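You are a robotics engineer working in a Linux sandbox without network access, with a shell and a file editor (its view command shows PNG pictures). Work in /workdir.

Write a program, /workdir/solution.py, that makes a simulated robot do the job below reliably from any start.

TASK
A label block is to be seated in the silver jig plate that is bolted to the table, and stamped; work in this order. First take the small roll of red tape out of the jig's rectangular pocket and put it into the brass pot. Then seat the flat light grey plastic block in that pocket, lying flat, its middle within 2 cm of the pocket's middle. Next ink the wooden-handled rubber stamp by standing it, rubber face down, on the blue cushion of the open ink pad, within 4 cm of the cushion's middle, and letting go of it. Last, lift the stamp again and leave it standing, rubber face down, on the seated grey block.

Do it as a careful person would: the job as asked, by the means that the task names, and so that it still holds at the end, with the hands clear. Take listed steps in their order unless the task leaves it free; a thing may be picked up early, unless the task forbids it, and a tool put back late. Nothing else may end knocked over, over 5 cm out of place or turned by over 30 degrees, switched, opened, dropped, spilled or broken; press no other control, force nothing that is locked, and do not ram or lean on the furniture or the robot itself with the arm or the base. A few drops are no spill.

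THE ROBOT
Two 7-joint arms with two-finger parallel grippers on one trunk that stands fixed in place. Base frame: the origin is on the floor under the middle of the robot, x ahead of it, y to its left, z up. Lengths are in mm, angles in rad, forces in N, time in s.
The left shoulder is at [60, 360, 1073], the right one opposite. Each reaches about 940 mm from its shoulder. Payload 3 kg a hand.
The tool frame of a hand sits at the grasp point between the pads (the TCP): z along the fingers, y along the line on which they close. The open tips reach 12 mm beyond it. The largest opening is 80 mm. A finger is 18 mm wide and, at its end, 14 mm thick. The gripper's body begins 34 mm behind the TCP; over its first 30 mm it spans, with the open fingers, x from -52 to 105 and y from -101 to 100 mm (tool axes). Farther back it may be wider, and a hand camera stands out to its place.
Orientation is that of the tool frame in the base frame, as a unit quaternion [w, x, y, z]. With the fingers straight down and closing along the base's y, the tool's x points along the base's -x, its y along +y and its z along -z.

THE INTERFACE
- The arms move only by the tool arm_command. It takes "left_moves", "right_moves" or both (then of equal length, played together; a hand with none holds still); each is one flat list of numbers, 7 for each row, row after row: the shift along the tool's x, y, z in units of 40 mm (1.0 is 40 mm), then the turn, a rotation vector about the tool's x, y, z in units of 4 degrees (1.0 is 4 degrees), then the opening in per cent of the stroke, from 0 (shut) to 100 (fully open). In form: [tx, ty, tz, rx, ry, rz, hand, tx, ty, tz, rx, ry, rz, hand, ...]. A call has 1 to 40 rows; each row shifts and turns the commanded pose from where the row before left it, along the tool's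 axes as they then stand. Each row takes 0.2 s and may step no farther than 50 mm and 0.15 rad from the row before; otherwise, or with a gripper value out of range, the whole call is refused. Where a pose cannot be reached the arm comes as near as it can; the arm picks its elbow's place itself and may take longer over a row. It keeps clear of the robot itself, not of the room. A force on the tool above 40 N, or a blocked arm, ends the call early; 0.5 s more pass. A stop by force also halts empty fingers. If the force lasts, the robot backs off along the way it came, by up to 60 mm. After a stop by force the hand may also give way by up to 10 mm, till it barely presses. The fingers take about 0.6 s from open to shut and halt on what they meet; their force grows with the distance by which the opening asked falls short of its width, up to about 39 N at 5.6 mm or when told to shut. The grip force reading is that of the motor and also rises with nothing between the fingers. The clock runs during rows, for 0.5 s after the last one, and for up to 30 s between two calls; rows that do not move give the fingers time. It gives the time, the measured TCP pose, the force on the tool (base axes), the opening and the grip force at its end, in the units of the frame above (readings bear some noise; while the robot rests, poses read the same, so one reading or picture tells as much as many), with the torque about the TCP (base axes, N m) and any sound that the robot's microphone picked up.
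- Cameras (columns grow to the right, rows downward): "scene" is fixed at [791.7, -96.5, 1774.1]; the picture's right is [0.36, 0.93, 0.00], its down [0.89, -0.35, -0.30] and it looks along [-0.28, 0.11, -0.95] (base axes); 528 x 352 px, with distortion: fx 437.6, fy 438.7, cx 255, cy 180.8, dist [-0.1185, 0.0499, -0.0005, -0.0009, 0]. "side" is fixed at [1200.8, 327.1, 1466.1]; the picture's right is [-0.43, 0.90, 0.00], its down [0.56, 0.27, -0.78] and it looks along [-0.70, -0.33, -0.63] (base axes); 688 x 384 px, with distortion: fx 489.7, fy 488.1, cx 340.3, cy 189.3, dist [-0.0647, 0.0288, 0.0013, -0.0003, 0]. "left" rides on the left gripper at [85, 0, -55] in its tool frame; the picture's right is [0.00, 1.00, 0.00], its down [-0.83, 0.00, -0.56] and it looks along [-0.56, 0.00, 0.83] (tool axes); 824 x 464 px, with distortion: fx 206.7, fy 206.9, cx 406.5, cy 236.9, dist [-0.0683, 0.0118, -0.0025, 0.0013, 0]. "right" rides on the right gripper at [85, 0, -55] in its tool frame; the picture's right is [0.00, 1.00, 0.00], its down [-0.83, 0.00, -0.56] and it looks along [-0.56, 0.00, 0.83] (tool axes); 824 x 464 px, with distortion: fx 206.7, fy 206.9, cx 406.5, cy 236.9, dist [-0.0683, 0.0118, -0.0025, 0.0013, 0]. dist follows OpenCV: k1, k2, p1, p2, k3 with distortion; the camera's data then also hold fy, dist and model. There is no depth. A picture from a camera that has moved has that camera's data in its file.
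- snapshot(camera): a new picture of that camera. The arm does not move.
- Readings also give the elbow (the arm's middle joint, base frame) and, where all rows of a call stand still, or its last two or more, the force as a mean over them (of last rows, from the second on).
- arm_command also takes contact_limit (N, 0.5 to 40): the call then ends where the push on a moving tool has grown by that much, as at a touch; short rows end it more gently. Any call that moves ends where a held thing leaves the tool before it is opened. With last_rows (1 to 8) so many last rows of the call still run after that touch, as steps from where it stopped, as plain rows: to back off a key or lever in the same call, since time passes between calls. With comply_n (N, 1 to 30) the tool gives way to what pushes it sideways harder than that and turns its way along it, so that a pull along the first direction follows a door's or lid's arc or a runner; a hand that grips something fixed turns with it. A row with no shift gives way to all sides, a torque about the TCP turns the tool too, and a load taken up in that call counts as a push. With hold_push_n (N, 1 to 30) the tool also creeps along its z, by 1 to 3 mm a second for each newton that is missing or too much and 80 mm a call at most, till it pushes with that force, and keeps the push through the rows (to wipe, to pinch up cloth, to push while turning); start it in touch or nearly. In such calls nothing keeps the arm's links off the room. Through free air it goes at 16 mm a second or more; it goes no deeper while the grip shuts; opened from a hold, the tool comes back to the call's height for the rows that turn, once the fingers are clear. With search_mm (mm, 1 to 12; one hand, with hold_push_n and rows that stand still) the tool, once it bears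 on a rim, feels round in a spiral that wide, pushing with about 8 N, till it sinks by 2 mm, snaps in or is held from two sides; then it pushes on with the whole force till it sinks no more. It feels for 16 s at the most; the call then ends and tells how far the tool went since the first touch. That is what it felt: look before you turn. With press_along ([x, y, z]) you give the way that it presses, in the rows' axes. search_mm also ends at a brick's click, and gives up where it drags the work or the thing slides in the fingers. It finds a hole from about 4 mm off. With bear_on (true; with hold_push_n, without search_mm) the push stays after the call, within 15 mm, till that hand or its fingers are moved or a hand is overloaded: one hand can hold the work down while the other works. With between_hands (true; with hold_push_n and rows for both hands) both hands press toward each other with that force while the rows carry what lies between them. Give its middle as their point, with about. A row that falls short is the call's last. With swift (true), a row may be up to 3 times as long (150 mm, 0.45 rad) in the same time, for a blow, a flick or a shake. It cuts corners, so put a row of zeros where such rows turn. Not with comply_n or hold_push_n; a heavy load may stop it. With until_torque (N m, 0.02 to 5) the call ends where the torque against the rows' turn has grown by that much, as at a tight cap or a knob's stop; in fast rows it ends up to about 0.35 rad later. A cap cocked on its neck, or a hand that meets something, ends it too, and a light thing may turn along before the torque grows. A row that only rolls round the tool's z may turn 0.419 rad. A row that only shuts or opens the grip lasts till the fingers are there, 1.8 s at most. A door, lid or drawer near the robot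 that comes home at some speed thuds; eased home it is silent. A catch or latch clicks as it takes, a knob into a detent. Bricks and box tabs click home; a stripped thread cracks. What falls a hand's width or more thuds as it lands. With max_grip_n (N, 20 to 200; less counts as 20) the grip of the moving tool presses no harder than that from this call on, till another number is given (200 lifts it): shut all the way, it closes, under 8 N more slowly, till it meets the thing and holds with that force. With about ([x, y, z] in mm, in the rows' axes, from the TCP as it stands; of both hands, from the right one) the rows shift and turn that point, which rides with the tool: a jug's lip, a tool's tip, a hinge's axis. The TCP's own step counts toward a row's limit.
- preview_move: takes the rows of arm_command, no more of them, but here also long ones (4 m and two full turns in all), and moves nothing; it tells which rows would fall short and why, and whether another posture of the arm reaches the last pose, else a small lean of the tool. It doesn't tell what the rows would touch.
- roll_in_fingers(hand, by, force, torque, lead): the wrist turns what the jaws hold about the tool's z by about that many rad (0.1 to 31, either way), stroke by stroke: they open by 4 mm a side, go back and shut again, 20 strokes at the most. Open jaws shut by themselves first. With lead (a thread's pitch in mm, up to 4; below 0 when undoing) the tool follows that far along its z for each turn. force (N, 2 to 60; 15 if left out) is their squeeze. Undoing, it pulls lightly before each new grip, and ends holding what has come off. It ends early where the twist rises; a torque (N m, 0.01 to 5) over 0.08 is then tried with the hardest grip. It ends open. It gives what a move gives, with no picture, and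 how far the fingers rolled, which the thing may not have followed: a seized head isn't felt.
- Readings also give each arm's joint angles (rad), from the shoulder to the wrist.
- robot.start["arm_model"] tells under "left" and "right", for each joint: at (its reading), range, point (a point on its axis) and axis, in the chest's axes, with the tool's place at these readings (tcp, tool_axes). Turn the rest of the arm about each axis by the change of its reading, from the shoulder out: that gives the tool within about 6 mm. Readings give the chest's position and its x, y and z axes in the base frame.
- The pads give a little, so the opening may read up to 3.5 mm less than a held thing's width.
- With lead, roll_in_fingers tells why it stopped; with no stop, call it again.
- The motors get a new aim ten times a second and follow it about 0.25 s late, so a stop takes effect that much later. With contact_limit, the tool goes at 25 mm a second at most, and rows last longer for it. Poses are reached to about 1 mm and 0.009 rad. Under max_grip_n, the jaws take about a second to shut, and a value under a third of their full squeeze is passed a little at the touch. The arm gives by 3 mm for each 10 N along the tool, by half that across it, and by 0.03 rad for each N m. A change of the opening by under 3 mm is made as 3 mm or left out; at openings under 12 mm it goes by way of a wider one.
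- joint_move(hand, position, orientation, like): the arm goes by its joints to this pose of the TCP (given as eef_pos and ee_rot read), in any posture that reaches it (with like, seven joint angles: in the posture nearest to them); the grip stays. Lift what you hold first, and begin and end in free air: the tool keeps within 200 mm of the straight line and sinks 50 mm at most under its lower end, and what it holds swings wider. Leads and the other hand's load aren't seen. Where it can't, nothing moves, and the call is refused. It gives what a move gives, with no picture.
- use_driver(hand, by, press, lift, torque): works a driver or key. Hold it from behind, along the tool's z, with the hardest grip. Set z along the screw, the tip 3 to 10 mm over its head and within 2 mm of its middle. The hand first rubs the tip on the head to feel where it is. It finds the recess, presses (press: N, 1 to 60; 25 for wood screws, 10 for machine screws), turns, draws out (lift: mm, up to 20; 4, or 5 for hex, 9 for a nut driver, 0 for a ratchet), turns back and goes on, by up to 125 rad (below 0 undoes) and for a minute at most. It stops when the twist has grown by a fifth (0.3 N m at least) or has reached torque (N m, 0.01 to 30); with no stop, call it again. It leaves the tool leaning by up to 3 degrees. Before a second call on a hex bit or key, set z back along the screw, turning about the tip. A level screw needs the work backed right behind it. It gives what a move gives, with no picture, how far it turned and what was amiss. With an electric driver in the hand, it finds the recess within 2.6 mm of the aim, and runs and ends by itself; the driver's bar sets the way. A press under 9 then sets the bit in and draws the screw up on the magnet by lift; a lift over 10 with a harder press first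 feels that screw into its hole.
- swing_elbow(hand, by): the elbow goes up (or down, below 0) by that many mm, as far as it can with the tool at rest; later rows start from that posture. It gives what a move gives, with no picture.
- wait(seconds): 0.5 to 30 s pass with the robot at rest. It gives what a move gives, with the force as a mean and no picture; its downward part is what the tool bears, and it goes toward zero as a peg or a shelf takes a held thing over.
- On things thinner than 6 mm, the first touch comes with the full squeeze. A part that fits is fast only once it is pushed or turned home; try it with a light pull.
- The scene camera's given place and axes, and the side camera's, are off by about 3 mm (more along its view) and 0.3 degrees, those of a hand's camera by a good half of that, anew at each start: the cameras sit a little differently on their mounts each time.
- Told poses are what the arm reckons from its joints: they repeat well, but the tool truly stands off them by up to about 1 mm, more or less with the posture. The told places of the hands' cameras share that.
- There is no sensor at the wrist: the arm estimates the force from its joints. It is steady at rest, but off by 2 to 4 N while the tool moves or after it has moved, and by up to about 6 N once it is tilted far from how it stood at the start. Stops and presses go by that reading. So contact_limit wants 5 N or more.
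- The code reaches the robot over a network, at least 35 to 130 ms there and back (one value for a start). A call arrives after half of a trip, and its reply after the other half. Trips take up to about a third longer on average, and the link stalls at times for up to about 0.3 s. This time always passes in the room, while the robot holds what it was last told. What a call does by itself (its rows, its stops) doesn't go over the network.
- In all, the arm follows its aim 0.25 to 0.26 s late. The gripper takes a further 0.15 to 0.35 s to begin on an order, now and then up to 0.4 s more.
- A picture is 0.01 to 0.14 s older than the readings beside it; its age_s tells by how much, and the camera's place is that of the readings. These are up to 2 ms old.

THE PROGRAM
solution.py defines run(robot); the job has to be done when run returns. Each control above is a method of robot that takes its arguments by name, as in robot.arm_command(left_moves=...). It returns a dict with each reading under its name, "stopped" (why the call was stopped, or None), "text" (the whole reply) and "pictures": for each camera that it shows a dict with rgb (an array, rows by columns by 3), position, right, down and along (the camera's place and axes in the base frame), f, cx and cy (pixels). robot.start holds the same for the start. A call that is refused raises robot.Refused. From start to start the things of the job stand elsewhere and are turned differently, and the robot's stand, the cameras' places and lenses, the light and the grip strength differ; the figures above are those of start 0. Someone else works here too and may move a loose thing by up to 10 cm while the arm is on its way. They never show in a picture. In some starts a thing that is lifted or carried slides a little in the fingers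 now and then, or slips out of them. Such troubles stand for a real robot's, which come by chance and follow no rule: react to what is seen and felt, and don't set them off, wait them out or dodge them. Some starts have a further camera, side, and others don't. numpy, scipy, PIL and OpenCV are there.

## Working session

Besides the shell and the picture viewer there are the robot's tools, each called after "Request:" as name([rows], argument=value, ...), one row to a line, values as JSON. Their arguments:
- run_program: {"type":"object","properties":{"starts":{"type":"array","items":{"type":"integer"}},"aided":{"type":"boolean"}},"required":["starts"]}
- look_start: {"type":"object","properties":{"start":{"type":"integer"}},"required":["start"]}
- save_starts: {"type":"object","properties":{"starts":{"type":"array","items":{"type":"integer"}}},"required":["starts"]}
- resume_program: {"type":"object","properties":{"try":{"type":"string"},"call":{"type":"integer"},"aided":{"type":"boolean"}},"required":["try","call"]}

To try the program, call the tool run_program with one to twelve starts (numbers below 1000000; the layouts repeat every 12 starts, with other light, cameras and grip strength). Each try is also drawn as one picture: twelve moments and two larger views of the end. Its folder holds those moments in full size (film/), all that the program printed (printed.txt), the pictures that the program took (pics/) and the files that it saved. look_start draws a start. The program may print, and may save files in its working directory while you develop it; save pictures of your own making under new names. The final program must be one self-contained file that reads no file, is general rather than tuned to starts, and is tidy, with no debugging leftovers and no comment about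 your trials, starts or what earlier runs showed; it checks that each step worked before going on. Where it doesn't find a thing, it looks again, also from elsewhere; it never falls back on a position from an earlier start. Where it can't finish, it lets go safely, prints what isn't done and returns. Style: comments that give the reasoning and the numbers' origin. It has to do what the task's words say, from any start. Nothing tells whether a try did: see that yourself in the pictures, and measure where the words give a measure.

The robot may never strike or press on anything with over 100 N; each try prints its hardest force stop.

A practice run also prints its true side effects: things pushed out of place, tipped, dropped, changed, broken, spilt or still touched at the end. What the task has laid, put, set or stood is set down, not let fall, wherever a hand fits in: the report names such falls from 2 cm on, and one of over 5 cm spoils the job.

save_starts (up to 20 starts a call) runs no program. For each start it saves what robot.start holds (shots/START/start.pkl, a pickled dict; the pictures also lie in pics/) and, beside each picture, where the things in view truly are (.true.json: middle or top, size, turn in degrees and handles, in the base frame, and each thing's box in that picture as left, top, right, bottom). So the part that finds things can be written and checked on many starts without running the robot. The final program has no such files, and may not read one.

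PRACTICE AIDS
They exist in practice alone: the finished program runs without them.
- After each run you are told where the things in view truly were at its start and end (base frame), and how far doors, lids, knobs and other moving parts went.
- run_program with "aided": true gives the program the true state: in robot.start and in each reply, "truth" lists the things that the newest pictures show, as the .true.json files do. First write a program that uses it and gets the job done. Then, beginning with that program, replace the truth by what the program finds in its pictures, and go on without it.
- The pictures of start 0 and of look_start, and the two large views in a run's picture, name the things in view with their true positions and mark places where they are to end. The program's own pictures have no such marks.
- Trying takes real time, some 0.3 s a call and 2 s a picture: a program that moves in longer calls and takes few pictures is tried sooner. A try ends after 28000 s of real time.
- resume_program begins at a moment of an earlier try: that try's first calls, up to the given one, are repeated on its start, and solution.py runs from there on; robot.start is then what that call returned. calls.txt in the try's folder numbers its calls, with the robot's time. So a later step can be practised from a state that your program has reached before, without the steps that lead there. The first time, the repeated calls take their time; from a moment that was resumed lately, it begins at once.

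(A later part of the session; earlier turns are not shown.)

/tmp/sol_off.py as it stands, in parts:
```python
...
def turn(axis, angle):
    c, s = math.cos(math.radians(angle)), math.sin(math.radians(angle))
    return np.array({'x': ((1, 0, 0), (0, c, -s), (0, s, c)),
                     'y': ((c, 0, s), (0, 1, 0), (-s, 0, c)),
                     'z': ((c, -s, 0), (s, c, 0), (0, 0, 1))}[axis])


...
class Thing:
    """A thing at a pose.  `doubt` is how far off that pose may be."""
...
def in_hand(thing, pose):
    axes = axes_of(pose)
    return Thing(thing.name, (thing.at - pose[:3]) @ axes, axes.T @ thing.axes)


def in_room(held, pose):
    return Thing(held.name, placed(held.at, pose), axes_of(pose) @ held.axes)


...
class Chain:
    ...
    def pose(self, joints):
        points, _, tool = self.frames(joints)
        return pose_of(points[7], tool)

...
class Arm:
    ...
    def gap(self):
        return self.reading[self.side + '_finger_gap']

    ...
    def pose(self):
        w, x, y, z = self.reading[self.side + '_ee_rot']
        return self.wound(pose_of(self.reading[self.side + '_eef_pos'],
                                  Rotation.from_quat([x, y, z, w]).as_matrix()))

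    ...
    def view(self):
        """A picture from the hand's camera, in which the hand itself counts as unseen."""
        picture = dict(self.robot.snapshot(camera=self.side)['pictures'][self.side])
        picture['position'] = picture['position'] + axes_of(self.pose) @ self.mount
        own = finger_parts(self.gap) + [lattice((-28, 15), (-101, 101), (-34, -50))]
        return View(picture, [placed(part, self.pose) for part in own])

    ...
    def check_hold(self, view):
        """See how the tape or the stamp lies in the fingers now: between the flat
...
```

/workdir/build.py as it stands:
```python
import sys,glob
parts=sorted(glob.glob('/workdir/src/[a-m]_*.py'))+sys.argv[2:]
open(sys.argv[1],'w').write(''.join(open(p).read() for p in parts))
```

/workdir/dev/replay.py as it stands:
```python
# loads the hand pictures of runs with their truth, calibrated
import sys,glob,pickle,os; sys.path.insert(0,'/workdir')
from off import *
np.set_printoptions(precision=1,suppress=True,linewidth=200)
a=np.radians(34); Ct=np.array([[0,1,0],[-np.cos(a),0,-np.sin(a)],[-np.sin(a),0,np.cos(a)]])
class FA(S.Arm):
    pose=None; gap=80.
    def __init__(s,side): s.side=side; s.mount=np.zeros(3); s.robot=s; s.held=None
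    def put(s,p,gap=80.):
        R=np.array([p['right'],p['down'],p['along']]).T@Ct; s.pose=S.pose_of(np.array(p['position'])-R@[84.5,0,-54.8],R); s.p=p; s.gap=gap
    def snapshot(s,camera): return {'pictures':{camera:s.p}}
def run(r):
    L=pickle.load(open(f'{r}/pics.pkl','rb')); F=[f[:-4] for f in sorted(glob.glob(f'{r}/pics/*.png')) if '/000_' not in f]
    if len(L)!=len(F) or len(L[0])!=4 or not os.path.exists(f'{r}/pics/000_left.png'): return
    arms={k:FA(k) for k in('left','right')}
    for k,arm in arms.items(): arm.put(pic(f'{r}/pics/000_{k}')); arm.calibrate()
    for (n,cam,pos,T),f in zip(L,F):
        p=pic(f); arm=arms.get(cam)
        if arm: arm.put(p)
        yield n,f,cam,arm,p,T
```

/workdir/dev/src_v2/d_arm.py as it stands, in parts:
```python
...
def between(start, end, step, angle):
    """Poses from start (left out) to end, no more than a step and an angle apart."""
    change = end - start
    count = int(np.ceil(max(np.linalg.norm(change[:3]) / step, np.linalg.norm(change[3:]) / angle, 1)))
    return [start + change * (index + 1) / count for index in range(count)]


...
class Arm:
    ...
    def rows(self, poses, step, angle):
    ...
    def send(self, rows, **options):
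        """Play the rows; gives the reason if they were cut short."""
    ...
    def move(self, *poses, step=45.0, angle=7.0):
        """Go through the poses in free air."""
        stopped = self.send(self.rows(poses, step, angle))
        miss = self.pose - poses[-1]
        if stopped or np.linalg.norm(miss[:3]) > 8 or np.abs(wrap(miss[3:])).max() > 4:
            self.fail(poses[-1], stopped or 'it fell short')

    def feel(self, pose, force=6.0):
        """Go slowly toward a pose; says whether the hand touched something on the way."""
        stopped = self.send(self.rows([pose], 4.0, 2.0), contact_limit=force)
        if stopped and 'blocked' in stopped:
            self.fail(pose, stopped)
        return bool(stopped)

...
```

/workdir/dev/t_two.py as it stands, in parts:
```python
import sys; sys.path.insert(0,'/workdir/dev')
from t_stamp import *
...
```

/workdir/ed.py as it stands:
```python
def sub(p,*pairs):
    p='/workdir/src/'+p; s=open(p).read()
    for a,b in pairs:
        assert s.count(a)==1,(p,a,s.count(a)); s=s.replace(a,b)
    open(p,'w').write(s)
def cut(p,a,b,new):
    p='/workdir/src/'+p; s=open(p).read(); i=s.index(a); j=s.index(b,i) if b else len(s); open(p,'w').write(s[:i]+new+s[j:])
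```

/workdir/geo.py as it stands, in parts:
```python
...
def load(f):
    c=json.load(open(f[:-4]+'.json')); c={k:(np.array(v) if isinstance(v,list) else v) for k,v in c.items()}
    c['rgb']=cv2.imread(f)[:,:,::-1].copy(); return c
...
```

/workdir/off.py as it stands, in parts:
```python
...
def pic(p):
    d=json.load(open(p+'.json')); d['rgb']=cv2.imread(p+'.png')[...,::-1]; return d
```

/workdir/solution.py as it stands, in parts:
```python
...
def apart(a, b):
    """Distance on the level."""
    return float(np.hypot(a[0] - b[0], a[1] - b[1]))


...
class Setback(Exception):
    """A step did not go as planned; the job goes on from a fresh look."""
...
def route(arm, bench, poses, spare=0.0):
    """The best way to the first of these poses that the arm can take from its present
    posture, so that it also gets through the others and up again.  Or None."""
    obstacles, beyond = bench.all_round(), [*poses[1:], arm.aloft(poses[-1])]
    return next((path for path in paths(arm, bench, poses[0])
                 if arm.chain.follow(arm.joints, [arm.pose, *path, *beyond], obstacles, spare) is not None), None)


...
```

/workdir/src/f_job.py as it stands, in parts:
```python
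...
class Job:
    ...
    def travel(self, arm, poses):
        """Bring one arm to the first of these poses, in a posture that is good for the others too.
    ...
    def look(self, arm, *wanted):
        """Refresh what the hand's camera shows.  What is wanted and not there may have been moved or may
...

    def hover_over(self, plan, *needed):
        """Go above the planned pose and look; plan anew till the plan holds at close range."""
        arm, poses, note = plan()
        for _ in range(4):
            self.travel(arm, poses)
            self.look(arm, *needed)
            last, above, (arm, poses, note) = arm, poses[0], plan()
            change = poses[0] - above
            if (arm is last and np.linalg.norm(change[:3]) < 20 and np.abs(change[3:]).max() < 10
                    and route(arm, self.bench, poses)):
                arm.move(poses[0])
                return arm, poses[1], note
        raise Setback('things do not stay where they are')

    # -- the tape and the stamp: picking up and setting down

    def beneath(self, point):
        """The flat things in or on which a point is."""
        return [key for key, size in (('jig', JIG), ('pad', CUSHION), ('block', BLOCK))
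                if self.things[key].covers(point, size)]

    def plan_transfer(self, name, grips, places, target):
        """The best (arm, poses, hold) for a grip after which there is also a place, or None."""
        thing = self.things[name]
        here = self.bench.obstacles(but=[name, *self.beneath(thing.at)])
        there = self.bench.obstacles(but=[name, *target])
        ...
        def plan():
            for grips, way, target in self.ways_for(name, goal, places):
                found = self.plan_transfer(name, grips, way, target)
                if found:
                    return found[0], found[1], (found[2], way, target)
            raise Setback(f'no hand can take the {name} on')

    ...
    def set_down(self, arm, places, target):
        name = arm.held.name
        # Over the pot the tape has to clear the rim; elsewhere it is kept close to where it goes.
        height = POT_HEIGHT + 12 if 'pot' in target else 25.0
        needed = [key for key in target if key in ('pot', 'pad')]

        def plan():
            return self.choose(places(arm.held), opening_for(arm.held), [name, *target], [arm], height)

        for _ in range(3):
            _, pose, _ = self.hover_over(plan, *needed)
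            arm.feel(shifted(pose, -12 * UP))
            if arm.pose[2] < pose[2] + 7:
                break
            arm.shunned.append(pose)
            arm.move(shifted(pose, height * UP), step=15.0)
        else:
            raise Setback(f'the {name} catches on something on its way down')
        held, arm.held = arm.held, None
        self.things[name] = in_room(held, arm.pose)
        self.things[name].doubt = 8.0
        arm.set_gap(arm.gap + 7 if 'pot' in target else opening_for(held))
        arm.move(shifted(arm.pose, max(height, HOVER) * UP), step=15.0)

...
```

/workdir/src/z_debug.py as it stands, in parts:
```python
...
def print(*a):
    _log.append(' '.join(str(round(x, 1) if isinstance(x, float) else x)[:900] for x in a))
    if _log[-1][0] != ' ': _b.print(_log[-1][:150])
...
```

```bash
cd /workdir && cat off.py | head -20; cat > dev/t_hold2.py <<'E'
import sys; sys.path.insert(0,'/workdir/dev')
from replay import *
import pickle
cases=[]
if not os.path.exists('/tmp/holds.pkl'):
    for r in sorted(glob.glob('runs/02[2-8]_*')):
        if not os.path.exists(f'{r}/calls.pkl'): continue
        C={n:(k,kw,x) for n,k,kw,x in pickle.load(open(f'{r}/calls.pkl','rb'))}
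        for n,f,cam,arm,p,T in run(r):
            t=T.get('stamp')
            if not arm or not t or t['tilt']>1.5: continue
            m=max(i for i in C if i<=n and cam+'_finger_gap' in C[i][2]); gap=C[m][2][cam+'_finger_gap']
            knob=np.array(t['centre'])+[0,0,23]
            if gap<33 and np.linalg.norm(knob-arm.pose[:3])<12: cases.append((f,cam,arm.mount.copy(),gap,t))
    pickle.dump(cases,open('/tmp/holds.pkl','wb'))
cases=pickle.load(open('/tmp/holds.pkl','rb')); print(len(cases))
E={d:[] for d in (0,5,9,14)}
for f,cam,mount,gap,t in cases[int(sys.argv[1])::2]:
    arm=FA(cam); arm.mount=mount; arm.put(pic(f),gap); v=arm.view()
    for d in E:
        th=S.Thing('stamp',np.array(t['centre'])+[0,0,d-39],S.turn('z',t['yaw'])); arm.held=S.in_hand(th,arm.pose); arm.check_hold(v)
        e=S.in_room(arm.held,arm.pose); err=e.at-th.at+[0,0,d]; E[d].append(np.linalg.norm(err))
        if np.linalg.norm(err)>6: print(f,d,err,round(arm.pose[4]))
for d in E: print(d,np.percentile(E[d],(50,90,100)),(np.array(E[d])>6).sum())
E
python3 dev/t_hold2.py 0 > /tmp/pa.txt; python3 dev/t_hold2.py 1 > /tmp/pb.txt; cat /tmp/pa.txt /tmp/pb.txt | cut -c1-100
```

```text
import json,cv2,numpy as np,subprocess,importlib,sys
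subprocess.run(['python3','build.py','/tmp/sol_off.py']); sys.path.insert(0,'/tmp')
import sol_off as S
def pic(p):
    d=json.load(open(p+'.json')); d['rgb']=cv2.imread(p+'.png')[...,::-1]; return d
46
runs/025_start19/pics/155_right 9 [  6.1 -11.1  -5.5] 30
runs/025_start19/pics/155_right 14 [  6.2 -11.1  -5.2] 30
runs/025_start26/pics/138_left 14 [ 4.2  1.8 -4.3] 0
runs/025_start29/pics/157_right 9 [0. 0. 9.] -15
runs/025_start29/pics/157_right 14 [ 0.  0. 14.] -15
runs/025_start30/pics/152_left 9 [0. 0. 9.] 31
runs/025_start30/pics/152_left 14 [ 0.  0. 14.] 31
runs/025_start31/pics/168_right 9 [  6.4 -10.2  -5.1] 30
runs/025_start31/pics/168_right 14 [ 0.  0. 14.] 30
runs/025_start33/pics/154_left 5 [ 4.5 -1.9 -3.7] 15
runs/025_start33/pics/154_left 9 [0. 0. 9.] 15
runs/027_start10/pics/184_left 14 [ 0.  0. 14.] 15
runs/027_start5/pics/151_right 9 [0. 0. 9.] 0
runs/027_start5/pics/151_right 14 [ 0.  0. 14.] 0
runs/028_start34/pics/159_left 9 [0. 0. 9.] 30
runs/028_start34/pics/159_left 14 [ 0.  0. 14.] 30
runs/028_start35/pics/158_right 9 [-4.  12.3 -6.4] 30
runs/028_start35/pics/158_right 14 [-4.  12.1 -6.7] 30
runs/028_start36/pics/157_left 9 [0. 0. 9.] 16
runs/028_start36/pics/157_left 14 [ 0.  0. 14.] 16
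runs/028_start37/pics/151_left 9 [0. 0. 9.] -30
runs/028_start37/pics/151_left 14 [ 0.  0. 14.] -30
runs/028_start38/pics/159_left 9 [0. 0. 9.] 46
runs/028_start38/pics/159_left 14 [ 0.  0. 14.] 46
runs/028_start42/pics/155_left 9 [0. 0. 9.] 15
runs/028_start42/pics/155_left 14 [ 0.  0. 14.] 15
runs/028_start43/pics/209_right 9 [  7.7 -10.9  -4.9] 30
runs/028_start43/pics/209_right 14 [  8.3 -11.8  -5.3] 30
runs/028_start44/pics/212_left 9 [0. 0. 9.] 30
runs/028_start44/pics/212_left 14 [ 0.  0. 14.] 30
0 [0.  0.  3.7] 0
5 [5.  5.  6.1] 1
9 [ 9.  13.6 14.4] 14
14 [14.  14.  15.4] 15
46
runs/025_start24/pics/158_left 9 [0. 0. 9.] 0
runs/025_start26/pics/159_left 9 [0. 0. 9.] 45
runs/025_start26/pics/159_left 14 [ 0.  0. 14.] 45
runs/025_start28/pics/197_left 9 [0. 0. 9.] 30
runs/025_start28/pics/197_left 14 [ 0.  0. 14.] 30
runs/025_start33/pics/172_left 9 [ 11.2 -12.6  -6.2] 30
runs/025_start33/pics/172_left 14 [ 10.6 -11.9  -6.8] 30
runs/027_start10/pics/207_left 9 [0. 0. 9.] 15
runs/027_start10/pics/207_left 14 [ 0.  0. 14.] 15
runs/027_start6/pics/200_left 9 [0. 0. 9.] 15
runs/027_start6/pics/200_left 14 [ 0.  0. 14.] 15
runs/028_start36/pics/139_left 9 [0. 0. 9.] 0
runs/028_start43/pics/191_right 9 [0. 0. 9.] 30
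runs/028_start43/pics/191_right 14 [ 0.  0. 14.] 30
0 [0. 0. 0.] 0
5 [5.  5.  5.3] 0
9 [ 3.6  9.  18. ] 8
14 [ 3.5 14.  17.3] 6
```

```bash
cd /workdir && grep -H "hold stamp" runs/0[12]*/log.txt | awk '{t=$NF; if (t+0>2 || $0 ~ /moved/) print}' | sed 's/runs\///; s/\/log.txt:  *hold//' | cut -c1-140; echo; grep -H "hold tape" runs/02*/log.txt | awk '{if ($0 ~ /moved/) print}' | sed 's/runs\///; s/\/log.txt:  *hold//' | cut -c1-140 | tail -n 30; grep -c "hold stamp" runs/02*/log.txt | awk -F: '{s+=$2} END {print s}'
```

```text
012_start1 stamp moved [ 2.1 -0.  -4. ] 22.2d q0.82 err [ -0.9 -16.8   0. ] tilt 22.2 true 0
012_start1 stamp moved [-0.3  0.   2.1] 1.9d q0.80 err [ -1.4 -18.8   5. ] tilt 1.8 true 22
012_start1 stamp moved [ 0.   0.  -0.1] 0.0d q0.79 err [ -1.2 -18.8   6.7] tilt 0.3 true 24
012_start1 stamp moved [ 0.  -0.   0.9] -0.0d q0.79 err [ -1.1 -18.8   6.2] tilt 0.6 true 25
012_start1 stamp moved [ 0.3 -0.  -0.3] 0.8d q0.76 err [ -3.8 -18.9   6.2] tilt 0.7 true 24
012_start1 stamp moved [0. 0. 0.] 0.0d q0.75 err [ -4.2 -18.3   6.1] tilt 0.2 true 25
012_start1 stamp moved [ 0.7  0.  -0.6] 0.3d q0.76 err [ -4.  -18.3   5.5] tilt 0.5 true 25
012_start1 stamp moved [-5.9 -0.   2.7] -6.6d q0.87 err [-0.3 -0.3 -2.2] tilt 6.6 true 0
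012_start1 stamp moved [-6.7  0.   4.5] 8.4d q0.79 err [  6.6 -13.   -2.5] tilt 8.2 true 0
012_start2 stamp moved [-6.1  0.   7.4] -1.8d q0.79 err [ 8.5  3.8 -4.8] tilt 2.3 true 0
012_start2 stamp moved [0. 0. 0.] -0.0d q0.66 err [ 9.7 -7.3  0.2] tilt 0.3 true 3
012_start3 stamp moved [-4.6 -0.   6.4] -0.6d q0.88 err [-2.8  9.2 -1.7] tilt 0.7 true 1
012_start3 stamp moved [-9.6  0.   5.6] 1.1d q0.76 err [-0.6  9.7 -6.2] tilt 1.0 true 0
012_start4 stamp moved [ 1.7  0.  -1. ] -0.2d q0.94 err [-1.1 -0.2  2.2] tilt 0.4 true 1
012_start4 stamp moved [-4.3 -0.   3.7] 0.4d q0.85 err [-1.3  5.2 -3.2] tilt 0.3 true 0
012_start4 stamp moved [-6.6 -0.   4. ] -4.9d q0.84 err [-0.8  3.6 -2.4] tilt 4.8 true 0
012_start4 stamp moved [-4.7 -0.   3.9] -2.2d q0.85 err [-1.2  4.4 -1.9] tilt 2.1 true 0
012_start4 stamp moved [-3.4 -0.   3.4] 0.4d q0.86 err [-1.8  6.1 -3.8] tilt 0.7 true 0
012_start4 stamp moved [-4.6  0.   4.8] 0.5d q0.85 err [-2.1  6.7 -2.9] tilt 0.5 true 0
012_start4 stamp moved [-3.5  0.   4.3] -2.1d q0.85 err [-0.9  4.1 -2.8] tilt 2.4 true 0
012_start4 stamp moved [-4.7 -0.   6.4] 0.3d q0.85 err [-1.7  7.5 -4.5] tilt 0.3 true 0
012_start4 stamp moved [-3.2  0.   3.7] -0.3d q0.86 err [-2.1  6.1 -3.4] tilt 0.7 true 1
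012_start4 stamp moved [-2.8 -0.   4.6] -1.7d q0.86 err [-1.5  4.9 -2.4] tilt 1.8 true 0
012_start4 stamp moved [-3.9 -0.   4.8] -1.0d q0.86 err [-1.8  5.5 -3.7] tilt 1.4 true 1
012_start4 stamp moved [-4.5  0.   3.4] -2.1d q0.85 err [-2.   4.6 -3.1] tilt 1.8 true 0
012_start4 stamp moved [-4.5 -0.   3.4] -2.5d q0.85 err [-1.2  4.8 -2.3] tilt 2.4 true 0
012_start4 stamp moved [-5.3 -0.   2.7] -3.4d q0.85 err [-1.5  4.  -2.9] tilt 3.6 true 0
012_start4 stamp moved [-5. -0.  6.] 2.1d q0.85 err [-1.9  7.2 -3.8] tilt 2.1 true 0
012_start4 stamp moved [-4.6  0.   3.8] 0.1d q0.85 err [-1.   5.7 -2.8] tilt 0.5 true 0
021_start11 stamp  err [-0.4 -2.4  2. ] tilt 1 true 5
021_start2 stamp  err [ 2.  -1.6 -0.3] tilt 0 true 3
022_start15 stamp  err [-1.7  0.2  2.7] tilt 0 true 6
022_start16 stamp  err [-0.5  1.7  0.8] tilt 0 true 3
022_start16 stamp  err [-0.1 -1.1  0.5] tilt 0 true 3
022_start17 stamp  err [-0.8 -1.2  3.2] tilt 0 true 4
022_start18 stamp  err [-0.3  1.5  1.8] tilt 0 true 4
022_start19 stamp  err [-1.2 -0.2  1.2] tilt 89 true 89
022_start22 stamp moved [-0.3  0.   9.4] 7.7d err [-7.5  0.4 -1.4] tilt 8 true 1
022_start22 stamp  err [ 7.3 -1.3  0.9] tilt 0 true 9
022_start22 stamp moved [4.7 0.  9.6] 3.9d err [ 1.6 -4.1 -2.7] tilt 4 true 3
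025_start14 stamp  err [-1.6 -0.   0.7] tilt 0 true 4
025_start24 stamp  err [-0.3  3.6 -2.4] tilt 0 true 5
025_start29 stamp  err [ 2.7 -3.4 -0.7] tilt 1 true 3
025_start32 stamp  err [ 0.  -1.   0.6] tilt 0 true 5
027_start0 stamp  err [-1.3 -0.2  0.6] tilt 0 true 3
027_start0 stamp moved [-6.8 -0.   8.1] -2.0d err [ 5.5  1.3 -6. ] tilt 2 true 5
027_start10 stamp moved [-0.9 -0.   3.2] -3.1d err [-0.  -0.8 -3.1] tilt 3 true 0
027_start6 stamp  err [0.6 0.9 0.2] tilt 1 true 3
028_start34 stamp  err [-0.2  0.4  3.3] tilt 0 true 3
028_start40 stamp  err [-1.6  1.3  8.7] tilt 0 true 4
028_start40 stamp  err [-1.3  2.5  8.4] tilt 0 true 4
028_start40 stamp  err [1.2 2.1 8.4] tilt 0 true 4
028_start40 stamp moved [12.6  0.  19.9] -3.1d err [-0.8  0.5  4.2] tilt 3 true 0
028_start45 stamp  err [-0.3  1.6  1.5] tilt 0 true 3

020_start0 tape moved [ 3.  -0.  -1.3] -0.3d err [0.9 0.4 3. ] tilt 90 true 90
020_start10 tape moved [ 0.4 -0.   2. ] 0.1d err [ 2.9  0.1 -0.2] tilt 90 true 90
020_start9 tape moved [12.6  0.   0.3] 0.0d err [-14.5  -8.1   1.1] tilt 90 true 90
021_start0 tape moved [-1.   0.   3.6] -1.6d err [ 2.   0.3 -1.5] tilt 88 true 90
021_start1 tape moved [ 3.2 -0.   1. ] -0.1d err [ 1.  -1.6  1.7] tilt 90 true 90
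021_start3 tape moved [0.8 0.  1.4] 0.3d err [-1.3  1.6  1. ] tilt 90 true 90
021_start5 tape moved [ 2.8 -0.   0.3] -0.7d err [-0.5  2.   0.8] tilt 89 true 90
021_start7 tape moved [16.7  0.  -7.5] -0.0d err [ 8.6 15.5  7.2] tilt 90 true 90
021_start8 tape moved [1.1 0.  1.6] 0.3d err [-0.8  1.2  0.4] tilt 90 true 89
022_start12 tape moved [-0.2  0.  -1.5] -0.8d err [ 0.5 -0.7 -0. ] tilt 89 true 90
022_start15 tape moved [ 0.   0.  15.4] 0.0d err [-1.2 -0.2 -7.4] tilt 90 true 90
022_start17 tape moved [ 0.2 -0.   2.3] -0.1d err [ 0.1  2.6 -2. ] tilt 90 true 90
022_start23 tape moved [ 4.8 -0.   5. ] 4.3d err [1.7 0.2 1.6] tilt 86 true 94
025_start14 tape moved [0.4 0.  1.8] 0.1d err [-0.2 -0.9  0.1] tilt 90 true 90
025_start19 tape moved [ 0.  -0.   2.6] 0.8d err [ 0.   2.1 -0.4] tilt 89 true 90
025_start24 tape moved [ 0.8 -0.   2.5] -0.4d err [1.7 0.4 1.5] tilt 89 true 90
025_start25 tape moved [1.9 0.  1.7] -0.4d err [ 1.5 -0.5  1.8] tilt 90 true 90
025_start26 tape moved [-0.9  0.   3.4] -1.0d err [ 1.3 -0.7  0. ] tilt 89 true 89
025_start33 tape moved [1.  0.  2.4] -1.0d err [ 1.8 -1.8  1.3] tilt 89 true 90
027_start0 tape moved [-1.8  0.   3.9] 0.9d err [ 3.2 -0.1 -5.3] tilt 89 true 90
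027_start10 tape moved [-1.6 -0.   0.1] -4.6d err [ 2.3 -0.3 -0.2] tilt 85 true 84
027_start5 tape moved [ 0.6 -0.   2.5] 2.1d err [-0.2 -1.2  0.5] tilt 88 true 90
028_start34 tape moved [1.  0.  1.2] -0.4d err [0.7 0.3 0.3] tilt 89 true 90
028_start36 tape moved [-0.6  0.   3.7] -0.1d err [ 2.3 -1.   0.6] tilt 90 true 90
028_start41 tape moved [1.2 0.  1.1] 0.3d err [0.1 2.7 0.4] tilt 90 true 90
028_start42 tape moved [0.  0.  2.9] 0.9d err [-0.3  2.1  2.1] tilt 89 true 90
028_start43 tape moved [-0.2  0.  12.1] 0.9d err [ 2.1 -2.3 -0.3] tilt 89 true 90
109
```

```bash
cd /workdir && rm -rf dev/src_v3 && cp -r src dev/src_v3 && python3 - <<'E'
from ed import sub, cut
sub('d_arm.py',('''        """Go slowly toward a pose; says whether the hand touched something on the way."""
        stopped = self.send(self.rows([pose], 4.0, 2.0), contact_limit=force)
''','''        """Go slowly toward a pose; says whether the hand touched something on the way.  A stop comes
        0.25 s late, so the last 20 mm, where a touch is likeliest, are taken at 10 mm a second."""
        way = between(self.pose, pose, 2.0, 1.0)
        stopped = self.send(self.rows(way[1:-10:2] + way[-10:], 5.0, 2.5), contact_limit=force)
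'''))
cut('f_job.py','    def hover_over(','    # -- the tape and the stamp','''    def hover_over(self, plan, *needed):
        """Go above the planned pose and look; plan anew till the plan holds at close range.

        Between two equally good plans the pictures' noise decides, so a plan
        that was made from close by stands for as long as nothing has moved.
        """
        arm, poses, note = plan()
        for attempt in range(4):
            self.travel(arm, poses)
            before, held = dict(self.things), arm.held
            self.look(arm, *needed)
            steady = (attempt > 0 and arm.held is held
                      and all(apart(thing.at, self.things[name].at) < 4 for name, thing in before.items()))
            new_arm, new_poses, new_note = plan()
            change = new_poses[0] - poses[0]
            alike = (new_arm is arm and np.linalg.norm(change[:3]) < 20 and np.abs(change[3:]).max() < 10
                     and route(arm, self.bench, new_poses))
            if alike or not steady:
                arm, poses, note = new_arm, new_poses, new_note
            if alike or steady:
                arm.move(poses[0])
                return arm, poses[1], note
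        raise Setback('things do not stay where they are')

''')
sub('f_job.py',('''            if arm.pose[2] < pose[2] + 7:
                break
''','''            if arm.pose[2] < pose[2] + 16:  # it may have slid out of the fingers by as much
                break
'''))
E
sed -n '/def hover_over/,/def beneath/p' src/f_job.py | tail -n 8; python3 build.py solution.py src/z_debug.py; echo 43; ./lg.sh 028_start43 150 | head -60
```

```text
            if alike or steady:
                arm.move(poses[0])
                return arm, poses[1], note
        raise Setback('things do not stay where they are')

    # -- the tape and the stamp: picking up and setting down

    def beneath(self, point):
43
    see[12] | pad e[ 2.4 -2. ] 1.7d ±13 | jig e[ 1.3 -3.2] -0.2d ±12 | block e[ 2.  -2.7] -0.0d ±12 | pot e[ 3.8 -2.1] ±13 | tape e[ 2.2 -3.8] ±12 | s
  > survey [12] t=12
    see[13] | pad e[ 2.9 -3. ] 1.6d ±13 | stamp e[ 2.6 -2.9] -0.5d ±12
  > transfer [13] t=12 tape pot
    see[16] | tape e[-1.5 -1.4] ±5
  > pick [17] t=25 right [ 703.6 -319.6  811.4  -15.    30.     0. ]
  > set_down [21] t=33 right
      true tape [681.  22. 830.] yaw -121 tilt 90  [24]
    hold tape moved [-0.2  0.  12.1] 0.9d err [ 2.1 -2.3 -0.3] tilt 89 true 90
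    touch [26] short by [ 1.4  0.1 10.9]
      true tape [673.  27. 810.] yaw -120 tilt 90  [29]
    see[29] | tape e[ 1.2 -3.2] ±5 LYING
  > transfer [29] t=46 tape pot
    see[34] | tape e[1.3 1.1] ±5 LYING
  > pick [35] t=62 left [ 674.3   28.1  837.  -120.1    0.     0. ]
  > set_down [39] t=70 left
      STOP 41 row 1 (left hand): the held thing left the tool
A setback: the tape slipped out of the fingers.
  > survey [43] t=73
      true tape [675.  30. 811.] yaw -120 tilt 90  [46]
    see[46] | block e[ 2.  -2.6] -0.1d ±12
  > transfer [46] t=80 tape pot
    see[49] | tape e[1.4 0.5] ±5 LYING
  > pick [50] t=91 left [ 676.4   30.5  837.  -120.3    0.     0. ]
  > set_down [54] t=98 left
      STOP 56 row 5 (left hand): the held thing left the tool
A setback: the tape slipped out of the fingers.
  > survey [58] t=103
      true tape [700.  40. 789.] yaw 50 tilt 0  [61]
    see[61] | block e[ 2.  -2.7] -0.2d ±12 | tape e[ 2.6 -1.1] ±13
  > transfer [61] t=110 tape pot
    see[64] | tape e[-1.1 -0.4] ±5
  > pick [65] t=121 right [695.9  39.6 801.4   0.   30.    0. ]
  > set_down [69] t=128 right
      true tape [675.  26. 834.] yaw -120 tilt 90  [72]
    hold tape  err [ 0.5 -1.4  1.9] tilt 90 true 90
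    touch [74] short by [-0.1  0.4 12.7]
      true tape [676.  29. 811.] yaw -120 tilt 90  [77]
    see[77] | tape e[ 2.2 -3.5] ±5 LYING
  > transfer [77] t=141 tape pot
    see[82] | tape e[1.4 0.5] ±5 LYING
  > pick [83] t=157 left [ 677.4   29.5  837.  -120.     0.     0. ]
  > set_down [87] t=165 left
      true tape [781.  57. 906.] yaw -121 tilt 89  [90]
    hold tape  err [ 0.9  0.1 -0.3] tilt 90 true 89
    see[90] | pot e[ 0.8 -0.3] ±6
    touch [92] short by [ 0.1  0.7 11.3]
      true tape [778.  57. 814.] yaw -121 tilt 90  [95]
    see[95] | tape e[1.8 2.7] ±6 LYING
    see[100] | jig e[-0.1 -0.9] 0.1d ±6
    see[103] | block e[-0.9 -0.7] -0.0d ±6
  > press [103] t=197 [613.8 -44.6 780. ] 89.8
    see[106] | block e[-2.4 -1.1] 0.0d ±5
    touch [110] short by [0.3 0.8 5. ]
    under hand[111] True off [-2.4 -1.1]
    rub dz 0.0 by [-23.1  69.6  -0.2]
      true block [617. -46. 786.] yaw -90 tilt 0  [116]
    see[116] | block e[-1.1 -2.9] -0.3d ±6
  > scoop [116] t=218 right -1
      hop right off 5
```

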